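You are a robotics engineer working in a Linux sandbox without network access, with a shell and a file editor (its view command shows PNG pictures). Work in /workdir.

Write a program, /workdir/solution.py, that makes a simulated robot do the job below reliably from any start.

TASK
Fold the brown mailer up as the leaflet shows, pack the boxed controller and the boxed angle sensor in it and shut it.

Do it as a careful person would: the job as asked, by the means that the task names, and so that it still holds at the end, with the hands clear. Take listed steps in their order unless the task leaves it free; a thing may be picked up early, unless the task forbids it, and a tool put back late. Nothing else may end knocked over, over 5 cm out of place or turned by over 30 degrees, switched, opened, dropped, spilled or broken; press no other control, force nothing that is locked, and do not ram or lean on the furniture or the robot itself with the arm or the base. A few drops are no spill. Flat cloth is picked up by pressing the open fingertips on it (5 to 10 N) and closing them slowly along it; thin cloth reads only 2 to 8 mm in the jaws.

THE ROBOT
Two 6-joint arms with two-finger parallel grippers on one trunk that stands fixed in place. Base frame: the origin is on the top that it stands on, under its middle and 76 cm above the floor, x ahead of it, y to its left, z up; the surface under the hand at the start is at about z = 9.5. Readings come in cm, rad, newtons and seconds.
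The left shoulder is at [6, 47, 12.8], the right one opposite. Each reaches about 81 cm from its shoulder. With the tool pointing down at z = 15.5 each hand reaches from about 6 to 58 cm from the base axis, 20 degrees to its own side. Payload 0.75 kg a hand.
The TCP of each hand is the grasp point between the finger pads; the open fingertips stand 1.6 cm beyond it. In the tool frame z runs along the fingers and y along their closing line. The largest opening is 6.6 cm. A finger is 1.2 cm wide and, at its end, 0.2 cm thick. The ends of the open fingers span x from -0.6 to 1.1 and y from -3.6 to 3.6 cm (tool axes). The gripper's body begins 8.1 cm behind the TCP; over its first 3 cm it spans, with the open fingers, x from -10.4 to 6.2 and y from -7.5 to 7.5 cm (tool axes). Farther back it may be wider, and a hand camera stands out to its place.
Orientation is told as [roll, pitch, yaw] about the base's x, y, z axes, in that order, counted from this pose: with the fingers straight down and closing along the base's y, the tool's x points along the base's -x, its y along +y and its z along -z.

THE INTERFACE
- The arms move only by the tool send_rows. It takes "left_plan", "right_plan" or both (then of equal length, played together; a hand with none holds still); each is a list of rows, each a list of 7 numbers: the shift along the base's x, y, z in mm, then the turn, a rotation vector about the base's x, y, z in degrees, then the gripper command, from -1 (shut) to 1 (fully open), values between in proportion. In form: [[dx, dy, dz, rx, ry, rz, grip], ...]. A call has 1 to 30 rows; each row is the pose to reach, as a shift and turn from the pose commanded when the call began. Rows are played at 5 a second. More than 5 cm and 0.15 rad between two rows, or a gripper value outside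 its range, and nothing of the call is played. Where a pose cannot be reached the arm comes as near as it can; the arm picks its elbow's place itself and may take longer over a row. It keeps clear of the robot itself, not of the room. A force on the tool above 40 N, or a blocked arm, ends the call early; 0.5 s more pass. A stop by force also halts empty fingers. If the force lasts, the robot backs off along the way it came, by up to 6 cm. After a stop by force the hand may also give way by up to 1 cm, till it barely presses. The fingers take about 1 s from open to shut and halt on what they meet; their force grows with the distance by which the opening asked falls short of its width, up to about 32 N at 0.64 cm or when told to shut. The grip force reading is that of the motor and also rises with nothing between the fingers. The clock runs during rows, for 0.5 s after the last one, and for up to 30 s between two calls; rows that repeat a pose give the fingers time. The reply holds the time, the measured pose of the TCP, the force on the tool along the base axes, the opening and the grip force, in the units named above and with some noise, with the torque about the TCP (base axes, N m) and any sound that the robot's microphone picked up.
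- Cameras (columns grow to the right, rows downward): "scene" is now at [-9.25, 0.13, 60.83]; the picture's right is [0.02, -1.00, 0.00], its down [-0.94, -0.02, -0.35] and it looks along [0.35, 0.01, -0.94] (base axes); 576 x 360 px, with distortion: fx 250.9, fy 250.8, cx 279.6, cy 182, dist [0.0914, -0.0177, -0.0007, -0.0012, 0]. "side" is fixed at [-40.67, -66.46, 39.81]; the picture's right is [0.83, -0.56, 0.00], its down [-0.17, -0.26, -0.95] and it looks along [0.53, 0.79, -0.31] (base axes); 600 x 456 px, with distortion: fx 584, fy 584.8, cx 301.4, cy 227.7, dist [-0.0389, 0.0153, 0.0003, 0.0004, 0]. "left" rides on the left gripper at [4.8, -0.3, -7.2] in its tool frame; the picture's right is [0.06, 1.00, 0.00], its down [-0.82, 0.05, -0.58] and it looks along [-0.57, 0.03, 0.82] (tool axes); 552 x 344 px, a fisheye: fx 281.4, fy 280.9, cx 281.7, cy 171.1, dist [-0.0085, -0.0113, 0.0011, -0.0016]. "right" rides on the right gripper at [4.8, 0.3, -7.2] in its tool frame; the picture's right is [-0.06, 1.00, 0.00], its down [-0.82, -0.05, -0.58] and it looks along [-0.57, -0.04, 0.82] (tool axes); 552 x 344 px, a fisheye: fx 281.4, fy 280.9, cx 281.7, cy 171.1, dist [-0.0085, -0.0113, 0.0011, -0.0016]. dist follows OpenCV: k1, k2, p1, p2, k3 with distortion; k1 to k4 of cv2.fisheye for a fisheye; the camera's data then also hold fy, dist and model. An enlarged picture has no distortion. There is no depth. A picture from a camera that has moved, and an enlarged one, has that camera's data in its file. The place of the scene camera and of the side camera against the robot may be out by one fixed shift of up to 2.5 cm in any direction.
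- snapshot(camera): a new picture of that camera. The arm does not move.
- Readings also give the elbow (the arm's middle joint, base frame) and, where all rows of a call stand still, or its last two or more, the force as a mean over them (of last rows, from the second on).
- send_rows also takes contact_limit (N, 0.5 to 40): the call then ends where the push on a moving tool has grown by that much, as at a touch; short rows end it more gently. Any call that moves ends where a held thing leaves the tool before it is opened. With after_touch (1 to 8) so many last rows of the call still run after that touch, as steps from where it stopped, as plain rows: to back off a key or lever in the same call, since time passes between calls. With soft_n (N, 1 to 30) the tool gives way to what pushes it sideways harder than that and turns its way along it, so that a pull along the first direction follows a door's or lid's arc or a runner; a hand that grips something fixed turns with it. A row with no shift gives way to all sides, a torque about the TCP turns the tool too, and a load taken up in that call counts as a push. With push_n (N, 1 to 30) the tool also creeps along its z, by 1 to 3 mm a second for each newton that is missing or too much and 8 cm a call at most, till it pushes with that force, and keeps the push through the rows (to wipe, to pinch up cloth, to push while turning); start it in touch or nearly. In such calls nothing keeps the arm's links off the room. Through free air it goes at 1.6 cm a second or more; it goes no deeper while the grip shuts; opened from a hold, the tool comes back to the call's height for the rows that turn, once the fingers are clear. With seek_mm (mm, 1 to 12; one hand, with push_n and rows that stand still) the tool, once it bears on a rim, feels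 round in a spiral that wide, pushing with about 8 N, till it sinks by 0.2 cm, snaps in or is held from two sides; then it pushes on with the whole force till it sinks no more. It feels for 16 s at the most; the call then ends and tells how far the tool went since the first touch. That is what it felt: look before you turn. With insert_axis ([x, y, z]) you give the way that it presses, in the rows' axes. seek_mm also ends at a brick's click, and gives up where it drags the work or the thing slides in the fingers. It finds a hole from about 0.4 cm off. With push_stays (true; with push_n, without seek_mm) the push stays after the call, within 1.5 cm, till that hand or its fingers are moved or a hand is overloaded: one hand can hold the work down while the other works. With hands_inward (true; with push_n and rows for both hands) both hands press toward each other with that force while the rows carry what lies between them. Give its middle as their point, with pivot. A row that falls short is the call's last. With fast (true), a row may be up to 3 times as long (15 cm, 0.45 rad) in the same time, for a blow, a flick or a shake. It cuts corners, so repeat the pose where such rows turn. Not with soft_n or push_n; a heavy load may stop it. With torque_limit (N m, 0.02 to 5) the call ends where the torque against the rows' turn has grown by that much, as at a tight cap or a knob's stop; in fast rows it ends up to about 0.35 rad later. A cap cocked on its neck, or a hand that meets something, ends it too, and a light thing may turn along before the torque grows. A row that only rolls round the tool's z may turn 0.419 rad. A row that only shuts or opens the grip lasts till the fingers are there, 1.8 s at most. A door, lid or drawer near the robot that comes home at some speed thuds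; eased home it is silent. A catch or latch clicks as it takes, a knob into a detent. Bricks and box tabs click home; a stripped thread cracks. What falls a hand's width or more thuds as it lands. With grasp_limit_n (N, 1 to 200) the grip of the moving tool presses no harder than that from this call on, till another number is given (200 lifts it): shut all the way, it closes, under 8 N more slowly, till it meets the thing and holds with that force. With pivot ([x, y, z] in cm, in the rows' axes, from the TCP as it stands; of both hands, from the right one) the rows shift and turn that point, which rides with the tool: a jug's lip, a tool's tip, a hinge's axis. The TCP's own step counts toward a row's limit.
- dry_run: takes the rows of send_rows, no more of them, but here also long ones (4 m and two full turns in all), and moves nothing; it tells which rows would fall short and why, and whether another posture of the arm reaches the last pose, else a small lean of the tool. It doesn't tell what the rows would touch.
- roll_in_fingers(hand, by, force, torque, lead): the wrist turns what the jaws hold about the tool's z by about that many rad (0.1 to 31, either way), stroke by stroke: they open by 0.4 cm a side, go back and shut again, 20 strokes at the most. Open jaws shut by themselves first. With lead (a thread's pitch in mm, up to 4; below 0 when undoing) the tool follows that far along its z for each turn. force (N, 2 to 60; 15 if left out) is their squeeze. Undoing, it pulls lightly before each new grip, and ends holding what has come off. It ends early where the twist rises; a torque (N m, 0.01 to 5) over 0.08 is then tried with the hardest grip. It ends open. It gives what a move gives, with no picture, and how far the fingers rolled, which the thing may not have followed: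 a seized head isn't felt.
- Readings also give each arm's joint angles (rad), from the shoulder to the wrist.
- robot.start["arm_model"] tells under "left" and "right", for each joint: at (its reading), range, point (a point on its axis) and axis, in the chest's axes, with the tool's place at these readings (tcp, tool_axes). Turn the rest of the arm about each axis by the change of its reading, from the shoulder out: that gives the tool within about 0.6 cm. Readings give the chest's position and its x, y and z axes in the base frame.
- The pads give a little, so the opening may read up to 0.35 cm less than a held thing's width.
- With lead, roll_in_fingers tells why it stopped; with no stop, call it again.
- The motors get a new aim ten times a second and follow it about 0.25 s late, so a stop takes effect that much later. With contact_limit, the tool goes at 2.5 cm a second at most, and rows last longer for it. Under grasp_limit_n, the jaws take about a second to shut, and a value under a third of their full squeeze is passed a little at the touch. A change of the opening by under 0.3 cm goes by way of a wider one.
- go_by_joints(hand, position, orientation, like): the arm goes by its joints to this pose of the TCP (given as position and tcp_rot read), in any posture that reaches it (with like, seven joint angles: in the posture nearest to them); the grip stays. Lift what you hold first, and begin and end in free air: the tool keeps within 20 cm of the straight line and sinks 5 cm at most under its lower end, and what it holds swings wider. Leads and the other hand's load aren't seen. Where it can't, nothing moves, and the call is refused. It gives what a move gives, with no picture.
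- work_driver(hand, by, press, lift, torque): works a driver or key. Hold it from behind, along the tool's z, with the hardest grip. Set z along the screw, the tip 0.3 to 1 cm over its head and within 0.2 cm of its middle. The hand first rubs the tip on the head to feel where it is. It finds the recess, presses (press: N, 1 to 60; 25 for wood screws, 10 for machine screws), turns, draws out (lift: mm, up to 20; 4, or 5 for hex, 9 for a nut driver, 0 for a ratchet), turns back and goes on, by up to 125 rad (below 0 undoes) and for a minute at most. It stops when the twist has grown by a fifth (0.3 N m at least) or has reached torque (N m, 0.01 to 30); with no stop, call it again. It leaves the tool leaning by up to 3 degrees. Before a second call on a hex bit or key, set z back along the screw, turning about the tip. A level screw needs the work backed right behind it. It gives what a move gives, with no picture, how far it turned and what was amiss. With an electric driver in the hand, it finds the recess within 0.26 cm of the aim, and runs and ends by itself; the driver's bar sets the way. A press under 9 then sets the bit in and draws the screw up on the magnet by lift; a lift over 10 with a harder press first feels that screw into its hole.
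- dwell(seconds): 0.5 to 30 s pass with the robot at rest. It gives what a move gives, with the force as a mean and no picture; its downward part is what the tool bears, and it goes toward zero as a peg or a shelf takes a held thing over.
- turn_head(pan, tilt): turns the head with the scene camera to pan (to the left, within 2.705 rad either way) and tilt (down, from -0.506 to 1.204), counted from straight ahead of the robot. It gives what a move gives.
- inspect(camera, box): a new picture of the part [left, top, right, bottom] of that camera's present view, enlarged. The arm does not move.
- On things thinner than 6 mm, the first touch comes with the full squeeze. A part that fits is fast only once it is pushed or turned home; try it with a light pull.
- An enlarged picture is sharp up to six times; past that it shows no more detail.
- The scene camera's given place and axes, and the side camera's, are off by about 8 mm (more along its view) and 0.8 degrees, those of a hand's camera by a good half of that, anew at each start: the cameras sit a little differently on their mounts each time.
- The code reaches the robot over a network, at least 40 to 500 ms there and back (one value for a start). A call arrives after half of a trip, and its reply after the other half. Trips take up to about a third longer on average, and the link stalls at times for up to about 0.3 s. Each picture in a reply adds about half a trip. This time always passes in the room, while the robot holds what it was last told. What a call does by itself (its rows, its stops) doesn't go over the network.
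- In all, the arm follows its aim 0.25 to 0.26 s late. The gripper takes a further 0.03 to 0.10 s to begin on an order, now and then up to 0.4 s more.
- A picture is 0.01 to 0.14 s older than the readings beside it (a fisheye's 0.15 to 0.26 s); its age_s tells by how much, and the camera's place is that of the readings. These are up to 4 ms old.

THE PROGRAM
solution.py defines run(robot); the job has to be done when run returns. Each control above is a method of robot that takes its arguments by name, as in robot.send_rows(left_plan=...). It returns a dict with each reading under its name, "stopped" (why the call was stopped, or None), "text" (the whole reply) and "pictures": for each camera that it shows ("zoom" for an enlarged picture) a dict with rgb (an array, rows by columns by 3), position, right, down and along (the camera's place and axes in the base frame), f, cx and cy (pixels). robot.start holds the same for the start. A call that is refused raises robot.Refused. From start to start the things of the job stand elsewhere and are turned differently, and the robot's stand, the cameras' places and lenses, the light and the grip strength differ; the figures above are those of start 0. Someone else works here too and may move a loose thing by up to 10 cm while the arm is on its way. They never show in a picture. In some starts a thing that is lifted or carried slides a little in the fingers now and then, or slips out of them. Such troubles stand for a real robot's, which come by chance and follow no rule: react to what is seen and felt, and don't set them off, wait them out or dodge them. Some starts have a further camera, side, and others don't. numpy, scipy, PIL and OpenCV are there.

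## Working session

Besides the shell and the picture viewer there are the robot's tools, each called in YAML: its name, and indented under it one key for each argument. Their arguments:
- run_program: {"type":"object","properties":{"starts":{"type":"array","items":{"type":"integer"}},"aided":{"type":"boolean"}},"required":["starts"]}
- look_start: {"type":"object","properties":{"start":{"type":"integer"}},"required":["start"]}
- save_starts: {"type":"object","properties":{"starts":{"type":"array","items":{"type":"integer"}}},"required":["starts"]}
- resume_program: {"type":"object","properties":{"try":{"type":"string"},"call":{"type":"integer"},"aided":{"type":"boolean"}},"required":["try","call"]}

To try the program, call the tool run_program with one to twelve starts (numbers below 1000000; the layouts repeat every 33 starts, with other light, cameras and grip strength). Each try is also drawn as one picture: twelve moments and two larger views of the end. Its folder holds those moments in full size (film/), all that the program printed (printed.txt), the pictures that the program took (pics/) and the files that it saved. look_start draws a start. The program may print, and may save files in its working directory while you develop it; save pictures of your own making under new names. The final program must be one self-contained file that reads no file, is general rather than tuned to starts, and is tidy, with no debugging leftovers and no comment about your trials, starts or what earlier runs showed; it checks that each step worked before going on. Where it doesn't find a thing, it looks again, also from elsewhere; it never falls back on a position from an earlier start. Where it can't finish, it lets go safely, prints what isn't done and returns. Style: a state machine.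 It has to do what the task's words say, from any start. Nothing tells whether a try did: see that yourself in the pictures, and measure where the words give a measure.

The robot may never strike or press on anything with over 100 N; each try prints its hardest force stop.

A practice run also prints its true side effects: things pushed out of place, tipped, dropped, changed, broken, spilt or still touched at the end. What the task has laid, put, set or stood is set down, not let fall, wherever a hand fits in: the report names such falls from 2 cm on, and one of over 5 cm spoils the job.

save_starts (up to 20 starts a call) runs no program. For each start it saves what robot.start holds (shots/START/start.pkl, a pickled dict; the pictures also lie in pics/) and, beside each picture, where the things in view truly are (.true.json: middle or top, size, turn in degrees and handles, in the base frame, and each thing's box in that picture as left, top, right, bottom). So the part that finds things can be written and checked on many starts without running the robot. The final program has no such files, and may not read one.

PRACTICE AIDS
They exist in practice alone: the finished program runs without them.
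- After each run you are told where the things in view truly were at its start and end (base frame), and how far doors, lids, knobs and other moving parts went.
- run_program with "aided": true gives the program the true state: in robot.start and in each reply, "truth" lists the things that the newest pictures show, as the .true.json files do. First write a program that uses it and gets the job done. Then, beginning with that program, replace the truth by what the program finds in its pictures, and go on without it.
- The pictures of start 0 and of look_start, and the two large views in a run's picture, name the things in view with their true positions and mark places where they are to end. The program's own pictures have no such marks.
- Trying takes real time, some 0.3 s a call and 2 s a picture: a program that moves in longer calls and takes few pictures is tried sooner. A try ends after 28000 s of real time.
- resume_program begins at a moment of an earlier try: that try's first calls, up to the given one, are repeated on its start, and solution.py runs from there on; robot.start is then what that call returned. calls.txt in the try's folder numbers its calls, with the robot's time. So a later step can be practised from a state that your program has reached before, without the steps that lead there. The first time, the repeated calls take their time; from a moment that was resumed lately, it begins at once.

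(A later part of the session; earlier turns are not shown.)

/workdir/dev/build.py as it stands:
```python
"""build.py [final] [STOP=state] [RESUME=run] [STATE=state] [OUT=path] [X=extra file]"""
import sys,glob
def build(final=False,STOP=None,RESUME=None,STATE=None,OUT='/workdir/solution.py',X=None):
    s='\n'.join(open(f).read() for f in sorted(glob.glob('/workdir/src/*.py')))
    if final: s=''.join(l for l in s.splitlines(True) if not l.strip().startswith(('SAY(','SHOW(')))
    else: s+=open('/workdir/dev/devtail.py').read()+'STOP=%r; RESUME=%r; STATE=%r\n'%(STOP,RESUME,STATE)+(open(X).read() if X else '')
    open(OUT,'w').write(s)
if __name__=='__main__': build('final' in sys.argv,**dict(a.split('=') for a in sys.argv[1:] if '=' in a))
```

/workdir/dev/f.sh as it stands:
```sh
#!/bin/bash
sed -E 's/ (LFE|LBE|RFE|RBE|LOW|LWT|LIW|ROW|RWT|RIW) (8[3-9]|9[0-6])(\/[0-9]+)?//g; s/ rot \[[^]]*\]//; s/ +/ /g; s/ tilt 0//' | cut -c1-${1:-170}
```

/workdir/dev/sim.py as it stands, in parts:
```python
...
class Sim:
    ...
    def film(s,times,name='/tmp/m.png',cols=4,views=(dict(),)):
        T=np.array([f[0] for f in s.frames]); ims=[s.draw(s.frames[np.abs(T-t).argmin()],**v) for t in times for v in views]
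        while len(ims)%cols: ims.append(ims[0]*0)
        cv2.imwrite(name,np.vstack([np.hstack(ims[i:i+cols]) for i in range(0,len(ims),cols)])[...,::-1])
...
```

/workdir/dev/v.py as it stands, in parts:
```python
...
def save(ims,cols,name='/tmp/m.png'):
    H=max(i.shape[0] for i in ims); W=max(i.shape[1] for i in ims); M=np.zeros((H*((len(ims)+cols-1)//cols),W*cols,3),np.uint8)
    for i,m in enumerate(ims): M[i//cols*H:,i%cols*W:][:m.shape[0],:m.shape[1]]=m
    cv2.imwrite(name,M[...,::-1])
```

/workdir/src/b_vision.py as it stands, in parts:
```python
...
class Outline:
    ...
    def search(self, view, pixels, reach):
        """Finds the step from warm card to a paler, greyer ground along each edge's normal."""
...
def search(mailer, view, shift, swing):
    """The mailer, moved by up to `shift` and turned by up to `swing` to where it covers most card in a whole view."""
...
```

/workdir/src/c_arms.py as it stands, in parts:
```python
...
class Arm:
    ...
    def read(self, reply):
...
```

resume_program:
  try: "051_start6"
  call: 208
  aided: true

```text
start 6: the program ran to its end; ended at 704 s after 144 calls; force stops 0; side effects: none; picture: runs/061_start6/film.png
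truly, at the start (base frame, cm): brown mailer middle [10.2, 20.3, 0.1], turned -81.0 degrees; boxed controller middle [19.2, -19.4, 1.4], turned -35.0 degrees; brown mailer inside top [10.6, 20.3, 0.3], turned -81.0 degrees; boxed angle sensor middle [14.2, -26.6, 1.4], turned -35.0 degrees; red crocodile clip middle [40.9, -7.8, 20.3], turned -85.0 degrees; red battery lead middle [34.3, -5.0, 12.0]; lead battery middle [44.3, -8.1, 14.9], turned -85.0 degrees; mailer leaflet middle [48.7, 32.6, 13.3], turned -86.0 degrees; red motor switch middle [28.8, -21.0, 11.8], turned to 12.0 degrees (shut -12.0, open 12.0); black battery lead middle [40.1, -22.7, 13.5]; black switch box middle [28.8, -21.0, 10.5], turned -90.0 degrees; grey usb plug middle [47.6, -19.5, 11.7], turned 75.0 degrees; grey usb cable middle [49.0, -1.1, 4.1]; loose-ended white wire middle [40.4, -27.4, 12.0]; blue controller board middle [46.9, -24.5, 14.4], turned 57.0 degrees; thin red wire middle [42.2, -27.9, 11.8]
truly, at the end (base frame, cm): brown mailer middle [13.9, 15.7, 0.1], turned 168.0 degrees; boxed controller middle [10.8, 15.6, 1.3], turned -99.0 degrees; brown mailer inside top [13.8, 15.3, 0.3], turned 168.0 degrees; boxed angle sensor middle [16.9, 14.4, 1.2], turned -101.0 degrees; red motor switch middle [28.8, -21.0, 11.8], turned to 12.0 degrees (shut -12.0, open 12.0); black switch box middle [28.8, -21.0, 10.5], turned -90.0 degrees; grey spares tray middle [16.8, -22.9, 0.5], turned -35.0 degrees; brown mailer tuck flap middle [14.9, 20.3, 3.6], turned to 90.7 degrees (shut 90.0, open 0.0); brown mailer lid middle [13.9, 15.7, 6.4], turned to 88.5 degrees (shut 90.0, open 0.0); brown mailer front wall middle [15.0, 20.7, 3.2], turned to 84.8 degrees (shut 90.0, open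 0.0); brown mailer left wall top middle [21.7, 14.1, 6.4], turned to 93.2 degrees (shut 90.0, open 0.0); red battery lead middle [34.3, -5.0, 12.0]; brown mailer left front ear middle [22.3, 17.0, 3.3], turned to 89.4 degrees (shut 90.0, open 0.0); brown mailer right wall top middle [6.1, 17.3, 6.4], turned to 94.2 degrees (shut 90.0, open 0.0); red supply lead middle [30.0, -35.0, 10.1]; brown mailer left lid wing middle [20.9, 14.2, 4.1], turned to 91.8 degrees (shut 90.0, open 0.0)
truly, parts that move: red motor switch turns from -12 (shut) to 12 (open) degrees: 12 at the start, 12 to 12 on the way, 12 at the end; brown mailer tuck flap turns from 90 (shut) to 0 (open) degrees: 0.6 at the start, -2.3 to 124.9 on the way, 90.7 at the end; brown mailer left lid wing turns from 90 (shut) to 0 (open) degrees: 1.2 at the start, 1.2 to 172 on the way, 91.8 at the end; brown mailer right lid wing turns from 90 (shut) to 0 (open) degrees: 0.5 at the start, 0.5 to 172 on the way, 91.9 at the end; brown mailer lid turns from 90 (shut) to 0 (open) degrees: 0.1 at the start, -1.1 to 90.7 on the way, 88.5 at the end; brown mailer right wall top turns from 90 (shut) to 0 (open) degrees: 95 at the start, 94.2 to 95 on the way, 94.2 at the end; brown mailer right inner wall turns from 90 (shut) to 0 (open) degrees: 84.3 at the start, 84.3 to 85.2 on the way, 85.2 at the end; brown mailer right outer wall turns from 90 (shut) to 0 (open) degrees: 89.5 at the start, 89.5 to 89.6 on the way, 89.6 at the end
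```

```bash
cd /workdir && cat $(ls -d runs/* | tail -1)/log.txt | dev/f.sh 150 | grep "true\|FAIL\|shut\|set down\|PEEK\|spread\|TEXT\|L [6-9][0-9]\|EXC"
```

```text
416 #0 TEXT ['2.89 times; it has an f, cx and cy of its own']
480 #236 set down r tip [14.36 11.85 1.21] err [-0.18 0.21 0.46] F [-0.1 -0.4 7.4] w 5.44
487 #242 true controller [1.09 0.35 1.2 ] 91.0 0
487 #243 true controller [1.09 0.35 1.2 ] 91.0 0
506 #250 spread r tip [ 9.87 12.01 0.72] err [-0.36 -0.08 -0.38] F [ 0.2 -0.5 2. ] w 4.15
512 #255 true controller [2.76 0.64 1.2 ] 94.0 0
512 #256 true controller [2.76 0.64 1.2 ] 94.0 0
547 #272 set down r tip [10.2 11.12 1.33] err [-0.17 0.21 0.58] F [-0.3 -0.4 9.3] w 3.87
555 #278 true controller [2.88 0.7 1.2 ] 94.0 0
555 #279 true angle sensor [-2.9 0.47 1.1 ] 90.0 0
683 #334 TEXT ['stopped in row 21 (left hand): the held thing left the tool; the commanded pose is now the measured one']
684 #337 PEEK boxed controller [2.93 0.62 1.2 ] 93.0 0
684 #337 PEEK boxed angle sensor [-3.07 0.47 1.1 ] 90.0 0
684 #337 PEEK entered ([13.6, 14.4, 0.1], 168.0, 0) TF 117 LLWi 92 RLWi 92 L 62 FW 88 BW 91
690 #341 shut l tip [14.75 18.8 6.48] err [ 0.12 -0.35 0.46] F [-0.6 -1.7 3.6] w 6.59
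691 #342 shut l tip [14.73 18.95 6.21] err [ 0.14 -0.33 0.49] F [ 0.3 -2.5 4. ] w 6.59
703 #350 look 332 0.95 at [13.97 15.96 0.11] yaw 168.4 err [0.07 0.26 0.01] 0.4 FW 85 BW 88/91 L 92/88 TF 90 LLWi 95/92 RLWi 93/92
703 #350 look 354 0.90 at [13.96 15.95 0.12] yaw 168.3 err [0.06 0.25 0.02] 0.3 FW 85 BW 88/91 L 90/88 TF 90 LLWi 95/92 RLWi 93/92
```

```bash
cd /workdir && python3 -c "
from PIL import Image
im=Image.open('runs/061_start6/film.png'); print(im.size); w,h=im.size
im.crop((0,int(h*0.58),w,h)).resize((1000,int(1000*h*0.42/w))).save('/tmp/m.png')"; python3 dev/build.py
```

```text
(1280, 1000)
```

View /tmp/m.png

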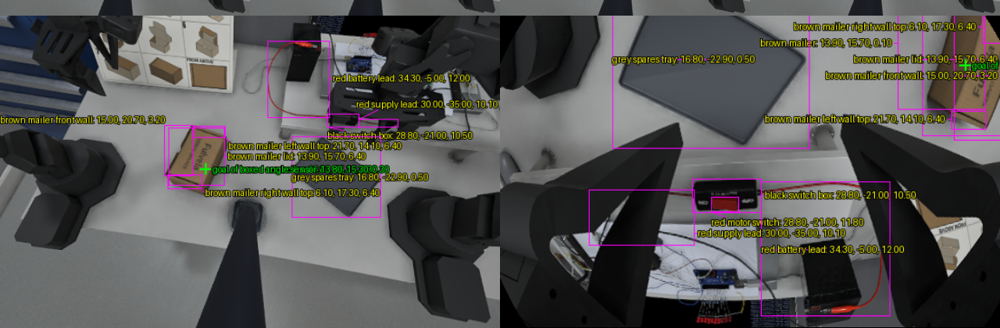

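```bash
cd /workdir && cat > dev/sum.py <<'EOF'
"""sum.py N [N2] : one-screen summary of runs N..N2"""
import sys,glob,re
a=int(sys.argv[1]); b=int(sys.argv[2]) if len(sys.argv)>2 else 999
for d in sorted(glob.glob('/workdir/runs/*')):
    n=int(d.split('/')[-1][:3])
    if not a<=n<=b: continue
    try: L=open(d+'/log.txt').read().splitlines()
    except FileNotFoundError: print(d,'no log'); continue
    o=[]; st=None; last=''; lo=1; bad=[]; err=0
    def g(l,k):
        m=re.search(r' %s (-?\d+)(/-?\d+)?'%k,l); return k+(m[1]+(m[2] or '') if m else '0')
    for l in L:
        w=l.split()
        if w[2]=='look':
            last=l; lo=min(lo,float(w[4]))
            m=re.search(r'err \[\s*(\S+)\s+(\S+)',l)
            if m: err=max(err,abs(float(m[1])),abs(float(m[2])))
        if w[2] in('STATE','END'):
            if st=='turn_to_back': o.append(g(last,'FW'))
            if st=='fold_back': o.append(g(last,'BW'))
            if st=='straighten_back' and 'LIW' not in last: o.append(g(last,'BW'))
            if st=='fold_tuck': o.append(g(last,'TF'))
            if st=='press_lid': o.append(g(last,'L')+g(last,'BW'))
            if st=='bring_to_edge': o.append('d')
            if st=='fold_ear': o.append('e')
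            if st=='make_room': o.append('room')
            st=w[3]
        if w[2]=='squeezed': o.append('sq'+w[-1])
        if 'click' in l: o.append('clk')
        if w[2]=='true': t=re.search(r'\[\s*(\S+)\s+(\S+)\s+\S+\s*\] (\S+)',l); t='%s(%.1f,%.1f,%.0f)'%(w[3][0],float(t[1]),float(t[2]),float(t[3])); o+=[t]*(t!=o[-1])
        if w[2]=='shut': o.append('s')
        if w[2] in('FAILED','EXC') or ('TEXT' in l and 'click' not in l and st!='lean_lid'): bad.append('    %s: %s'%(st,l[:150]))
    print(d.split('/')[-1],L[-1][:32],'minshare %.2f err %.1f'%(lo,err),' '.join(o)); print('\n'.join(bad[:7]+(['    ...%d'%len(bad)] if len(bad)>7 else []))) if bad else 0
EOF
python3 dev/sum.py 60
```

```text
Traceback (most recent call last):
  File "/workdir/dev/sum.py", line 30, in <module>
    if w[2]=='true': t=re.search(r'\[\s*(\S+)\s+(\S+)\s+\S+\s*\] (\S+)',l); t='%s(%.1f,%.1f,%.0f)'%(w[3][0],float(t[1]),float(t[2]),float(t[3])); o+=[t]*(t!=o[-1])
                                                                                                                                                             ~^^^^
IndexError: list index out of range
```

run_program:
  starts: [0,1,2,3]
  aided: true

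```text
start 0: the program ran to its end; ended at 434 s after 215 calls; force stops 5, the hardest at 61 N; side effects: none; picture: runs/062_start0/film.png
truly, at the start (base frame, cm): brown mailer middle [3.8, 15.0, 0.1], turned -104.0 degrees; boxed controller middle [14.7, -19.6, 1.4], turned -27.0 degrees; brown mailer inside top [4.2, 14.9, 0.3], turned -104.0 degrees; boxed angle sensor middle [10.7, -27.3, 1.4], turned -27.0 degrees; red crocodile clip middle [40.9, -7.8, 20.3], turned -85.0 degrees; red motor switch middle [28.8, -21.0, 11.8], turned to 12.0 degrees (shut -12.0, open 12.0); black switch box middle [28.8, -21.0, 10.5], turned -90.0 degrees; red battery lead middle [34.3, -5.0, 12.0]; black battery lead middle [40.1, -22.7, 13.5]; lead battery middle [44.3, -8.1, 14.9], turned -85.0 degrees; loose-ended white wire middle [40.4, -27.4, 12.0]; grey usb plug middle [47.6, -19.5, 11.7], turned 75.0 degrees; thin red wire middle [42.2, -27.9, 11.8]; blue controller board middle [46.9, -24.5, 14.4], turned 57.0 degrees; yellow lamp wire middle [49.4, -21.8, 13.5]; long blue wire middle [43.6, -30.7, 12.2]
truly, at the end (base frame, cm): brown mailer middle [8.3, 16.7, 0.1], turned -19.0 degrees; boxed controller middle [14.7, -19.6, 1.4], turned -27.0 degrees; brown mailer inside top [8.4, 17.1, 0.3], turned -19.0 degrees; boxed angle sensor middle [10.7, -27.3, 1.4], turned -27.0 degrees; brown mailer tuck flap middle [10.3, 22.7, 18.6], turned to 0.7 degrees (shut 90.0, open 0.0); brown mailer right lid wing middle [19.2, 19.1, 11.1], turned to 0.2 degrees (shut 90.0, open 0.0); brown mailer lid middle [10.1, 22.1, 11.1], turned to -0.3 degrees (shut 90.0, open 0.0); red motor switch middle [28.8, -21.0, 11.8], turned to 12.0 degrees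 (shut -12.0, open 12.0); black switch box middle [28.8, -21.0, 10.5], turned -90.0 degrees; brown mailer left lid wing middle [1.1, 25.1, 11.1], turned to 1.1 degrees (shut 90.0, open 0.0); grey spares tray middle [12.8, -23.3, 0.5], turned -27.0 degrees; brown mailer right back ear middle [19.6, 19.0, 3.0], turned to -17.0 degrees (shut 90.0, open 0.0); brown mailer back wall middle [9.9, 21.6, 3.3], turned to 85.6 degrees (shut 90.0, open 0.0); red battery lead middle [34.3, -5.0, 12.0]; red supply lead middle [30.0, -35.0, 10.1]; red crocodile clip middle [40.9, -7.8, 20.3], turned -85.0 degrees
truly, parts that move: red motor switch turns from -12 (shut) to 12 (open) degrees: 12 at the start, 12 to 12 on the way, 12 at the end; yellow pointer turns from 0 (shut) to 140 (open) degrees: 97 at the start, 97 to 97 on the way, 97 at the end; brown mailer left back ear turns from 90 (shut) to 0 (open) degrees: 0 at the start, -46 to 161.4 on the way, 89.4 at the end; brown mailer left inner wall turns from 90 (shut) to 0 (open) degrees: -0 at the start, -0 to 107.7 on the way, 83.4 at the end; brown mailer left lid wing turns from 90 (shut) to 0 (open) degrees: 0 at the start, 0 to 1.1 on the way, 1.1 at the end; brown mailer left wall top turns from 90 (shut) to 0 (open) degrees: -0 at the start, -0.5 to 99.9 on the way, 95.9 at the end; brown mailer left outer wall turns from 90 (shut) to 0 (open) degrees: -0 at the start, -0 to 91.5 on the way, 89.6 at the end; brown mailer back wall turns from 90 (shut) to 0 (open) degrees: -0 at the start, -0 to 156.4 on the way, 85.6 at the end
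lock_side: the right hand cannot reach [13.8 11.1  4. ]
lock_side: the move was stopped: stopped in row 6 (left hand): the force on the tool passed its limit at 55 N (the readings are from after the stop); the commanded pose is now the measured one
lock_side: the move was stopped: stopped in row 6 (left hand): the force on the tool passed its limit at 46 N (the readings are from after the stop); the commanded pose is now the measured one
lock_side: the move was stopped: stopped in row 6 (left hand): the force on the tool passed its limit at 47 N (the readings are from after the stop); the commanded pose is now the measured one
lock_side: the move was stopped: stopped in row 6 (left hand): the force on the tool passed its limit at 55 N (the readings are from after the stop); the commanded pose is now the measured one
lock_side: the move was stopped: stopped in row 6 (left hand): the force on the tool passed its limit at 61 N (the readings are from after the stop); the commanded pose is now the measured one
Not done: fold the side walls, pack both boxed parts, fold the wings and the tuck flap, shut the lid

start 1: the program ran to its end; ended at 713 s after 362 calls; force stops 0; side effects: none; picture: runs/062_start1/film.png
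truly, at the start (base frame, cm): brown mailer middle [8.9, 17.0, 0.1], turned -50.0 degrees; boxed controller middle [19.4, -23.3, 1.4], turned -79.0 degrees; brown mailer inside top [9.2, 17.2, 0.3], turned -50.0 degrees; boxed angle sensor middle [10.9, -24.9, 1.4], turned -79.0 degrees; red crocodile clip middle [40.9, -7.8, 20.3], turned -85.0 degrees; red battery lead middle [34.3, -5.0, 12.0]; lead battery middle [44.3, -8.1, 14.9], turned -85.0 degrees; red motor switch middle [28.8, -21.0, 11.8], turned to 12.0 degrees (shut -12.0, open 12.0); black switch box middle [28.8, -21.0, 10.5], turned -90.0 degrees; black battery lead middle [40.1, -22.7, 13.5]; grey usb plug middle [47.6, -19.5, 11.7], turned 75.0 degrees; loose-ended white wire middle [40.4, -27.4, 12.0]; yellow lamp wire middle [49.4, -21.8, 13.5]; blue controller board middle [46.9, -24.5, 14.4], turned 57.0 degrees; thin red wire middle [42.2, -27.9, 11.8]; short white wire middle [44.5, -29.8, 12.5]
truly, at the end (base frame, cm): brown mailer middle [14.1, 15.6, 0.1], turned 167.0 degrees; boxed controller middle [11.1, 15.7, 1.3], turned -98.0 degrees; brown mailer inside top [14.0, 15.2, 0.3], turned 167.0 degrees; boxed angle sensor middle [17.1, 14.4, 1.2], turned -103.0 degrees; red motor switch middle [28.8, -21.0, 11.8], turned to 12.0 degrees (shut -12.0, open 12.0); black switch box middle [28.8, -21.0, 10.5], turned -90.0 degrees; grey spares tray middle [15.3, -24.1, 0.5], turned -79.0 degrees; brown mailer front wall middle [15.3, 20.6, 3.2], turned to 84.4 degrees (shut 90.0, open 0.0); brown mailer lid middle [14.1, 15.6, 6.2], turned to 91.4 degrees (shut 90.0, open 0.0); brown mailer tuck flap middle [15.2, 20.1, 3.1], turned to 88.1 degrees (shut 90.0, open 0.0); brown mailer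 left wall top middle [21.9, 13.8, 6.4], turned to 91.7 degrees (shut 90.0, open 0.0); red battery lead middle [34.3, -5.0, 12.0]; brown mailer left front ear middle [22.6, 16.8, 3.3], turned to 89.4 degrees (shut 90.0, open 0.0); brown mailer right wall top middle [6.4, 17.4, 6.4], turned to 94.3 degrees (shut 90.0, open 0.0); red supply lead middle [30.0, -35.0, 10.1]; brown mailer left lid wing middle [21.0, 13.9, 3.9], turned to 93.5 degrees (shut 90.0, open 0.0)
truly, parts that move: red motor switch turns from -12 (shut) to 12 (open) degrees: 12 at the start, 12 to 12 on the way, 12 at the end; brown mailer right lid wing turns from 90 (shut) to 0 (open) degrees: 0 at the start, 0 to 172 on the way, 92.8 at the end; brown mailer right back ear turns from 90 (shut) to 0 (open) degrees: 0 at the start, -47.9 to 161.5 on the way, 89.4 at the end; brown mailer right inner wall turns from 90 (shut) to 0 (open) degrees: -0 at the start, -0 to 110.3 on the way, 85 at the end; brown mailer lid turns from 90 (shut) to 0 (open) degrees: -0 at the start, -1.7 to 91.4 on the way, 91.4 at the end; brown mailer left lid wing turns from 90 (shut) to 0 (open) degrees: 0 at the start, 0 to 172 on the way, 93.5 at the end; brown mailer tuck flap turns from 90 (shut) to 0 (open) degrees: -0 at the start, -1.9 to 119 on the way, 88.1 at the end; brown mailer back wall turns from 90 (shut) to 0 (open) degrees: -0 at the start, -0.1 to 157.3 on the way, 91.2 at the end

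start 2: the program ran to its end; ended at 784 s after 348 calls; force stops 0; side effects: none; picture: runs/062_start2/film.png
truly, at the start (base frame, cm): brown mailer middle [6.2, 17.6, 0.1], turned -96.0 degrees; boxed controller middle [10.2, -19.0, 1.4], turned -100.0 degrees; brown mailer inside top [6.6, 17.6, 0.3], turned -96.0 degrees; boxed angle sensor middle [1.6, -17.6, 1.4], turned -100.0 degrees; red battery lead middle [34.3, -5.0, 12.0]; red crocodile clip middle [40.9, -7.8, 20.3], turned -85.0 degrees; lead battery middle [44.3, -8.1, 14.9], turned -85.0 degrees; brown mailer right lid wing middle [21.0, 6.4, 0.1], turned to 0.0 degrees (shut 90.0, open 0.0); mailer leaflet middle [50.3, 31.8, 13.3], turned -89.0 degrees; red motor switch middle [28.8, -21.0, 11.8], turned to 12.0 degrees (shut -12.0, open 12.0); brown mailer tuck flap middle [29.5, 15.1, 0.1], turned to -0.0 degrees (shut 90.0, open 0.0); black switch box middle [28.8, -21.0, 10.5], turned -90.0 degrees; grey usb cable middle [49.0, -1.1, 4.1]; brown mailer lid middle [22.0, 15.9, 0.1], turned to -0.0 degrees (shut 90.0, open 0.0); brown mailer right back ear middle [13.0, 6.8, 0.1], turned to 0.0 degrees (shut 90.0, open 0.0); black battery lead middle [40.1, -22.7, 13.5]
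truly, at the end (base frame, cm): brown mailer middle [13.6, 16.1, 0.1], turned 167.0 degrees; boxed controller middle [10.6, 16.1, 1.3], turned -99.0 degrees; brown mailer inside top [13.5, 15.7, 0.3], turned 167.0 degrees; boxed angle sensor middle [16.6, 14.7, 1.2], turned 78.0 degrees; red motor switch middle [28.8, -21.0, 11.8], turned to 12.0 degrees (shut -12.0, open 12.0); black switch box middle [28.8, -21.0, 10.5], turned -90.0 degrees; brown mailer tuck flap middle [14.6, 20.7, 3.6], turned to 90.7 degrees (shut 90.0, open 0.0); brown mailer lid middle [13.6, 16.1, 6.4], turned to 88.5 degrees (shut 90.0, open 0.0); brown mailer front wall middle [14.7, 21.1, 3.2], turned to 85.2 degrees (shut 90.0, open 0.0); grey spares tray middle [6.1, -18.3, 0.5], turned -100.0 degrees; red battery lead middle [34.3, -5.0, 12.0]; brown mailer left wall top middle [21.3, 14.3, 6.4], turned to 91.0 degrees (shut 90.0, open 0.0); brown mailer left front ear middle [22.0, 17.3, 3.3], turned to 89.4 degrees (shut 90.0, open 0.0); brown mailer right wall top middle [5.8, 17.8, 6.4], turned to 94.4 degrees (shut 90.0, open 0.0); brown mailer left lid wing middle [20.5, 14.5, 4.1], turned to 93.9 degrees (shut 90.0, open 0.0); brown mailer right front ear middle [6.5, 20.7, 3.3], turned to 89.4 degrees (shut 90.0, open 0.0)
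truly, parts that move: brown mailer right lid wing turns from 90 (shut) to 0 (open) degrees: 0 at the start, 0 to 172 on the way, 92.3 at the end; red motor switch turns from -12 (shut) to 12 (open) degrees: 12 at the start, 12 to 12 on the way, 12 at the end; brown mailer tuck flap turns from 90 (shut) to 0 (open) degrees: -0 at the start, -2.4 to 128.5 on the way, 90.7 at the end; brown mailer lid turns from 90 (shut) to 0 (open) degrees: -0 at the start, -1.9 to 90.8 on the way, 88.5 at the end; brown mailer right back ear turns from 90 (shut) to 0 (open) degrees: 0 at the start, -52.4 to 164.2 on the way, 89.4 at the end; brown mailer back wall turns from 90 (shut) to 0 (open) degrees: -0 at the start, -0 to 158.1 on the way, 91.2 at the end; brown mailer right wall top turns from 90 (shut) to 0 (open) degrees: -0 at the start, -0 to 98.2 on the way, 94.4 at the end; brown mailer left back ear turns from 90 (shut) to 0 (open) degrees: 0 at the start, -52.4 to 158.9 on the way, 89.4 at the end

start 3: the program ran to its end; ended at 742 s after 370 calls; force stops 6, the hardest at 58 N; side effects: none; picture: runs/062_start3/film.png
truly, at the start (base frame, cm): brown mailer middle [2.7, 16.3, 0.1], turned -68.0 degrees; boxed controller middle [8.9, -21.3, 1.4], turned 60.0 degrees; brown mailer inside top [3.1, 16.5, 0.3], turned -68.0 degrees; boxed angle sensor middle [16.4, -25.6, 1.4], turned 60.0 degrees; red crocodile clip middle [40.9, -7.8, 20.3], turned -85.0 degrees; red battery lead middle [34.3, -5.0, 12.0]; lead battery middle [44.3, -8.1, 14.9], turned -85.0 degrees; red motor switch middle [28.8, -21.0, 11.8], turned to 12.0 degrees (shut -12.0, open 12.0); black battery lead middle [40.1, -22.7, 13.5]; black switch box middle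 [28.8, -21.0, 10.5], turned -90.0 degrees; grey usb plug middle [47.6, -19.5, 11.7], turned 75.0 degrees; yellow lamp wire middle [49.4, -21.8, 13.5]; loose-ended white wire middle [40.4, -27.4, 12.0]; mailer leaflet middle [48.2, 32.0, 13.3], turned -84.0 degrees; blue controller board middle [46.9, -24.5, 14.4], turned 57.0 degrees; thin red wire middle [42.2, -27.9, 11.8]
truly, at the end (base frame, cm): brown mailer middle [9.1, 18.1, 0.1], turned -10.0 degrees; boxed controller middle [8.9, -21.3, 1.4], turned 60.0 degrees; brown mailer inside top [9.1, 18.5, 0.3], turned -10.0 degrees; boxed angle sensor middle [16.4, -25.6, 1.4], turned 60.0 degrees; brown mailer tuck flap middle [10.2, 24.5, 18.6], turned to 0.6 degrees (shut 90.0, open 0.0); brown mailer right lid wing middle [19.5, 22.2, 11.1], turned to 0.0 degrees (shut 90.0, open 0.0); brown mailer lid middle [10.1, 23.9, 11.1], turned to 0.5 degrees (shut 90.0, open 0.0); red motor switch middle [28.8, -21.0, 11.8], turned to 12.0 degrees (shut -12.0, open 12.0); black switch box middle [28.8, -21.0, 10.5], turned -90.0 degrees; brown mailer left lid wing middle [0.7, 25.5, 11.1], turned to 1.4 degrees (shut 90.0, open 0.0); grey spares tray middle [12.5, -23.4, 0.5], turned 60.0 degrees; brown mailer right back ear middle [19.8, 22.2, 3.0], turned to -21.6 degrees (shut 90.0, open 0.0); brown mailer back wall middle [10.0, 23.2, 3.3], turned to 84.6 degrees (shut 90.0, open 0.0); red battery lead middle [34.3, -5.0, 12.0]; red supply lead middle [30.0, -35.0, 10.1]; black battery lead middle [40.1, -22.7, 13.5]
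truly, parts that move: red motor switch turns from -12 (shut) to 12 (open) degrees: 12 at the start, 12 to 12 on the way, 12 at the end; brown mailer tuck flap turns from 90 (shut) to 0 (open) degrees: -0 at the start, -0 to 3.7 on the way, 0.6 at the end; brown mailer right lid wing turns from 90 (shut) to 0 (open) degrees: 0 at the start, 0 to 0.1 on the way, 0 at the end; brown mailer lid turns from 90 (shut) to 0 (open) degrees: -0 at the start, -1.3 to 9.3 on the way, 0.5 at the end; brown mailer left lid wing turns from 90 (shut) to 0 (open) degrees: 0 at the start, 0 to 1.4 on the way, 1.4 at the end; brown mailer left back ear turns from 90 (shut) to 0 (open) degrees: 0 at the start, -53.8 to 158.7 on the way, 82 at the end; brown mailer right inner wall turns from 90 (shut) to 0 (open) degrees: -0 at the start, -0 to 0.1 on the way, 0 at the end; brown mailer back wall turns from 90 (shut) to 0 (open) degrees: -0 at the start, -0 to 158.6 on the way, 84.6 at the end
lock_side: the move was stopped: stopped in row 6 (left hand): the force on the tool passed its limit at 58 N (the readings are from after the stop); the commanded pose is now the measured one
roll_side: the move was stopped: stopped in row 4 (left hand): the force on the tool passed its limit at 49 N (the readings are from after the stop); the commanded pose is now the measured one
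roll_side: the move was stopped: stopped in row 4 (left hand): the force on the tool passed its limit at 48 N (the readings are from after the stop); the commanded pose is now the measured one
roll_side: the move was stopped: stopped in row 4 (left hand): the force on the tool passed its limit at 49 N (the readings are from after the stop); the commanded pose is now the measured one
roll_side: the move was stopped: stopped in row 4 (left hand): the force on the tool passed its limit at 47 N (the readings are from after the stop); the commanded pose is now the measured one
roll_side: the move was stopped: stopped in row 5 (left hand): the force on the tool passed its limit at 49 N (the readings are from after the stop); the commanded pose is now the measured one
Not done: fold the side walls, pack both boxed parts, fold the wings and the tuck flap, shut the lid
```

```bash
cd /workdir && python3 dev/sum.py 62
```

```text
062_start0 434 #215 END done cpu 641 minshare 0.87 err 0.4 d d FW64/65 BW91/89 e e e BW87/87 sq0.77 clk
    lock_side: 298 #135 FAILED lock_side the right hand cannot reach [13.8 11.1  4. ]
    lock_side: 325 #150 TEXT ['stopped in row 6 (left hand): the force on the tool passed its limit at 55 N (the readings are from after the stop); the commanded pos
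    lock_side: 325 #150 FAILED lock_side the move was stopped: stopped in row 6 (left hand): the force on the tool passed its limit at 55 N (the readings are from af
    lock_side: 349 #164 TEXT ['stopped in row 6 (left hand): the force on the tool passed its limit at 46 N (the readings are from after the stop); the commanded pos
    lock_side: 349 #164 FAILED lock_side the move was stopped: stopped in row 6 (left hand): the force on the tool passed its limit at 46 N (the readings are from af
    lock_side: 374 #178 TEXT ['stopped in row 6 (left hand): the force on the tool passed its limit at 47 N (the readings are from after the stop); the commanded pos
    lock_side: 374 #178 FAILED lock_side the move was stopped: stopped in row 6 (left hand): the force on the tool passed its limit at 47 N (the readings are from af
    ...11
062_start1 713 #362 END done cpu 1077 minshare 0.77 err 0.8 d d d FW57/57 BW91/90 e e e BW86/87 sq0.72 clk e e e sq0.68 clk c(1.1,0.2,91) room c(2.8,0.5,95) a(-3.1,0.4,90) TF47/46 s s L92/91BW88/91
062_start2 784 #348 END done cpu 1113 minshare 0.86 err 0.5 d d FW64/64 BW93/92 e e e BW87/87 sq0.69 clk e e e sq0.69 clk c(1.1,0.6,90) room c(2.8,0.6,94) c(2.8,0.7,94) a(-3.1,0.5,-90) TF47/46 s s L92/88BW87/91
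062_start3 742 #370 END done cpu 1026 minshare 0.81 err 0.4 d d FW63/64 BW91/91 e e e BW87/87 sq0.7 e e e e e
    lock_side: 331 #146 TEXT ['stopped in row 6 (left hand): the force on the tool passed its limit at 58 N (the readings are from after the stop); the commanded pos
    lock_side: 331 #146 FAILED lock_side the move was stopped: stopped in row 6 (left hand): the force on the tool passed its limit at 58 N (the readings are from af
    roll_side: 406 #187 TEXT ['stopped in row 4 (left hand): the force on the tool passed its limit at 49 N (the readings are from after the stop); the commanded pos
    roll_side: 406 #187 FAILED roll_side the move was stopped: stopped in row 4 (left hand): the force on the tool passed its limit at 49 N (the readings are from af
    roll_side: 485 #230 TEXT ['stopped in row 4 (left hand): the force on the tool passed its limit at 48 N (the readings are from after the stop); the commanded pos
    roll_side: 485 #230 FAILED roll_side the move was stopped: stopped in row 4 (left hand): the force on the tool passed its limit at 48 N (the readings are from af
    roll_side: 564 #273 TEXT ['stopped in row 4 (left hand): the force on the tool passed its limit at 49 N (the readings are from after the stop); the commanded pos
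    ...12
```

```bash
cd /workdir && sed -i "s/o+=\[t\]\*(t!=o\[-1\])/o+=[t]*([t]!=o[-1:])/; s/('TEXT' in l and 'click' not in l and st!='lean_lid')/('TEXT' in l and 'click' not in l and 'force on' not in l and st!='lean_lid')/; s/l\[:150\]))/re.sub(r'the move was stopped: stopped in|the force on the tool passed its limit|\\\\(the readings.*','',l)[:120]))/" dev/sum.py; cat runs/062_start0/log.txt | dev/f.sh 165 | sed -n '/STATE hold_for_side/,/^34/p' | grep -v STATE | head -32; echo; cat runs/062_start3/log.txt | dev/f.sh 165 | sed -n '/STATE hold_for_side/,/^40/p' | grep -v STATE | head -34
```

```text
197 #88 look 367 0.96 at [ 8.83 15.46 0.1 ] yaw -12.8 err [ 0.03 -0.34 0. ] 0.2 FW 65/65 BW 85/85 LBE -24 RBE -23/-23
201 #90 hold r tip [13.23 8.23 3.79] err [-0.02 0.37 0.29] F [-0.3 -3.3 0.3] w 0.16
204 #92 bear r tip [13.67 10.65 3.98] err [-0. 0.31 1.09] F [0.2 5.3 6. ] w 0.16
204 #93 look 341 0.97 at [ 9. 17.24 0.1 ] yaw -11.7 err [ 0.1 -0.36 -0.1 ] 0.3 FW 82/80 BW 83/83 LBE -24/-23 RBE -24/-23
219 #98 ear l tip [ 3.26 14.78 1.71] err [-0.05 -0.01 -0.09] F [1.3 4.1 1.4] w 0.0
222 #101 look 363 0.95 at [ 9.32 17.18 0.1 ] yaw -12.5 err [ 0.02 -0.42 -0. ] 0.5 FW 77/80 BW 83/83 LFE 82/80 LBE -24/-23 RBE -24/-23
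234 #104 ear l tip [ 5.5 21.91 1.73] err [ 0.2 -0.08 -0.07] F [-2.7 -2.8 -1.9] w 0.0
237 #107 look 358 0.94 at [ 9.3 17.08 0.11] yaw -12.2 err [-0. -0.42 0.01] -0.2 FW 77/80 BW 75/76 LFE 82/80 RBE -24/-23
256 #114 up l tip [ 5.52 16.81 13.08] err [-0.16 -0.02 -0.1 ] F [-3.8 -3.4 -0.8] w 6.58
256 #114 up r tip [13.83 10.49 3.97] err [0.15 0.15 1.08] F [ 0.9 -1.5 16.2] w 0.16
259 #117 look 434 0.88 at [ 9.22 17.02 0.1 ] yaw -13.1 err [ 0.02 -0.38 0. ] -0.1 FW 80/81 BW 76/76 LFE 82 LOW 45/43 RBE -21/-17
269 #121 look 313 0.94 at [ 9.24 17.1 0.1 ] yaw -12.6 err [ 0.04 -0.4 0. ] 0.4 FW 80/80 BW 87/87 LFE 82 LOW 45 RBE -19/-17
287 #129 squeezed l tip [ 1.51 17.85 2.69] err [ 0.33 -0.02 -0.23] F [ 2.8 -1.7 -5.9] w 0.77
289 #130 TEXT ['heard: click']
289 #130 dragged l tip [ 1.42 18. 1.85] err [ 0.13 -0.54 0.43] F [ 1.1 -5.3 15.4] w 0.79
296 #133 pressed l tip [ 1.47 17.35 6.54] err [ 0.17 -0.07 0.44] F [ 1.6 0.4 12.1] w 0.0
297 #134 pressed l tip [ 1.46 17.33 6.48] err [ 0.17 -0.08 0.63] F [ 1.2 1.4 20.4] w 0.0
298 #135 FAILED lock_side the right hand cannot reach [13.8 11.1 4. ]
313 #146 look 333 0.97 at [ 9.22 16.86 0.1 ] yaw -13.1 err [ 0.02 -0.34 0. ] -0.1 FW 88 BW 85/86 RBE -18/-17
325 #150 TEXT ['stopped in row 6 (left hand): the force on the tool passed its limit at 55 N (the readings are from after the stop); the commanded pose is now the me
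325 #150 FAILED lock_side the move was stopped: stopped in row 6 (left hand): the force on the tool passed its limit at 55 N (the readings are from after the stop); 
337 #160 look 333 0.97 at [ 8.68 16.46 0.1 ] yaw -17.5 err [-0.02 -0.34 0. ] 0.5 FW 89 BW 85/86 RBE -17/-17
349 #164 TEXT ['stopped in row 6 (left hand): the force on the tool passed its limit at 46 N (the readings are from after the stop); the commanded pose is now the me

208 #89 look 360 0.95 at [ 8.75 15.52 0.1 ] yaw -13.3 err [ 0.35 0.12 -0. ] -0.3 FW 65/65 BW 84/84 LBE -29 RBE -29/-29
213 #91 hold r tip [13.1 7.95 3.54] err [-0. 0.1 0.05] F [-0.7 -4.3 -0.9] w 0.13
216 #93 bear r tip [13.84 10.37 3.75] err [0.16 0.36 1.01] F [2. 7.6 4. ] w 0.13
216 #94 look 319 0.94 at [ 9.11 17.11 0.1 ] yaw -12.1 err [ 0.31 0.01 -0. ] -0.1 FW 82/79 BW 83/84 LBE -29 RBE -30/-29
232 #99 ear l tip [ 3.44 14.63 1.79] err [ 0.04 -0.06 -0.01] F [1.1 3.2 1.1] w 0.01
235 #102 look 367 0.95 at [ 9.32 16.93 0.1 ] yaw -12.7 err [ 0.32 0.03 -0. ] -0.7 FW 81/80 BW 83/84 LFE 82/80 LBE -29/-29 RBE -30/-29
247 #105 ear l tip [ 5.48 21.65 1.74] err [ 0.17 -0.1 -0.06] F [-2. -4.1 -1.7] w 0.01
250 #108 look 366 0.94 at [ 9.32 16.84 0.1 ] yaw -12.4 err [ 0.32 0.04 -0.1 ] -0.4 FW 81/80 BW 78/79 LFE 82/80 LBE 78/82 RBE -29/-28
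270 #115 up l tip [ 5.53 16.8 13.05] err [-0.15 0.18 -0.12] F [-3.8 -3.8 0.1] w 6.59
270 #115 up r tip [14.07 10.19 3.75] err [0.38 0.17 1.02] F [ 0.2 -1.1 15.5] w 0.13
273 #118 look 436 0.86 at [ 9.36 16.84 0.11] yaw -12.9 err [ 0.26 -0.06 0.01] -0.9 FW 81/80 BW 79/79 LFE 82 LBE 79 LOW 45/43 RBE -27/-21
284 #122 look 295 0.92 at [ 9.35 16.89 0.1 ] yaw -12.7 err [ 0.35 -0.01 -0. ] -0.7 FW 81/80 BW 87/87 LFE 82 LBE 79/82 LOW 43 RBE -24/-21
302 #130 squeezed l tip [ 1.64 17.75 2.69] err [ 0.34 0.07 -0.23] F [ 2.1 -2.1 -5.6] w 0.7
303 #131 dragged l tip [ 1.6 17.98 1.88] err [ 0.2 -0.37 0.46] F [ 1.8 -4.5 17.6] w 0.71
311 #134 pressed l tip [ 1.7 17.43 6.69] err [0.23 0.04 0.59] F [ 0.4 2.4 21.6] w 0.01
312 #135 pressed l tip [ 1.69 17.42 6.67] err [0.22 0.03 0.82] F [ 2.8 4.3 26.4] w 0.01
322 #142 look 219 0.96 at [ 9.37 17.03 0.1 ] yaw -12.7 err [0.27 0.03 0. ] -0.7 FW 87 BW 85 RBE -22
331 #146 TEXT ['stopped in row 6 (left hand): the force on the tool passed its limit at 58 N (the readings are from after the stop); the commanded pose is now the me
331 #146 FAILED lock_side the move was stopped: stopped in row 6 (left hand): the force on the tool passed its limit at 58 N (the readings are from after the stop); 
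344 #156 look 246 0.81 at [ 9.95 16.97 0.1 ] yaw -12.0 err [ 0.35 0.07 -0. ] 0.0 FW 87 BW 85/85 RBE -22/-21
344 #156 look 297 0.88 at [ 9.95 17. 0.1 ] yaw -12.1 err [ 0.35 0.1 -0. ] -0.1 FW 87 BW 85/85 LOW 52 LIW 81 RBE -22/-21
344 #156 look 306 0.91 at [ 9.96 16.99 0.1 ] yaw -12.1 err [ 0.36 0.09 -0. ] -0.1 FW 87 BW 85/85 LOW 52 LIW 21 RBE -22/-21
344 #156 look 360 0.98 at [ 9.96 16.99 0.1 ] yaw -12.1 err [ 0.36 0.09 -0. ] -0.1 FW 65 BW 85/85 LOW 52 LIW 21 RBE -22/-21
355 #159 look 250 0.92 at [ 9.97 17. 0.1 ] yaw -12.1 err [0.37 0.1 0. ] -0.1 FW 65 BW 85/85 LOW 52 LIW 21/62 RBE -22
361 #161 hold l tip [11.75 10.31 3.35] err [0.15 0.04 0.31] F [-0.6 0. 0.9] w 0.11
372 #167 look 360 0.98 at [ 9.22 16. 0.1 ] yaw -14.2 err [0.32 0.1 0. ] -0.2 FW 65 BW 84/85 LOW 52 LIW 21 RBE -22/-21
376 #170 look 331 0.99 at [ 9.23 16. 0.1 ] yaw -14.1 err [ 0.33 0.1 -0. ] -0.1 FW 65/65 BW 84/85 LOW 52 LIW 21/62 RBE -21/-21
380 #172 hold r tip [13.38 8.58 3.73] err [-0.1 0.3 0.24] F [-0.4 -2.8 0.6] w 0.14
384 #174 bear r tip [13.8 10.54 3.86] err [0.21 0.28 1. ] F [0.6 5.9 6. ] w 0.14
384 #175 look 288 0.97 at [ 9.23 17.23 0.1 ] yaw -12.0 err [0.33 0.03 0. ] -0.0 FW 82/80 BW 83/84 LOW 51 LIW 20/62 RBE -22/-21
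395 #181 look 286 0.97 at [ 9.2 17.13 0.1 ] yaw -11.8 err [0.3 0.03 0. ] -0.8 FW 82/79 BW 86/87 LOW 50 LIW 20/62 RBE -22/-21
406 #187 TEXT ['stopped in row 4 (left hand): the force on the tool passed its limit at 49 N (the readings are from after the stop); the commanded pose is now the me
455 #213 look 327 0.99 at [ 8.98 15.82 0.1 ] yaw -14.2 err [ 0.28 0.12 -0. ] -0.2 FW 65/65 BW 84/85 LOW 51 LIW 13/62 RBE -22/-21
459 #215 hold r tip [12.99 8.2 3.55] err [-0.22 0.11 0.06] F [-1.2 -4.9 0.5] w 0.13
```

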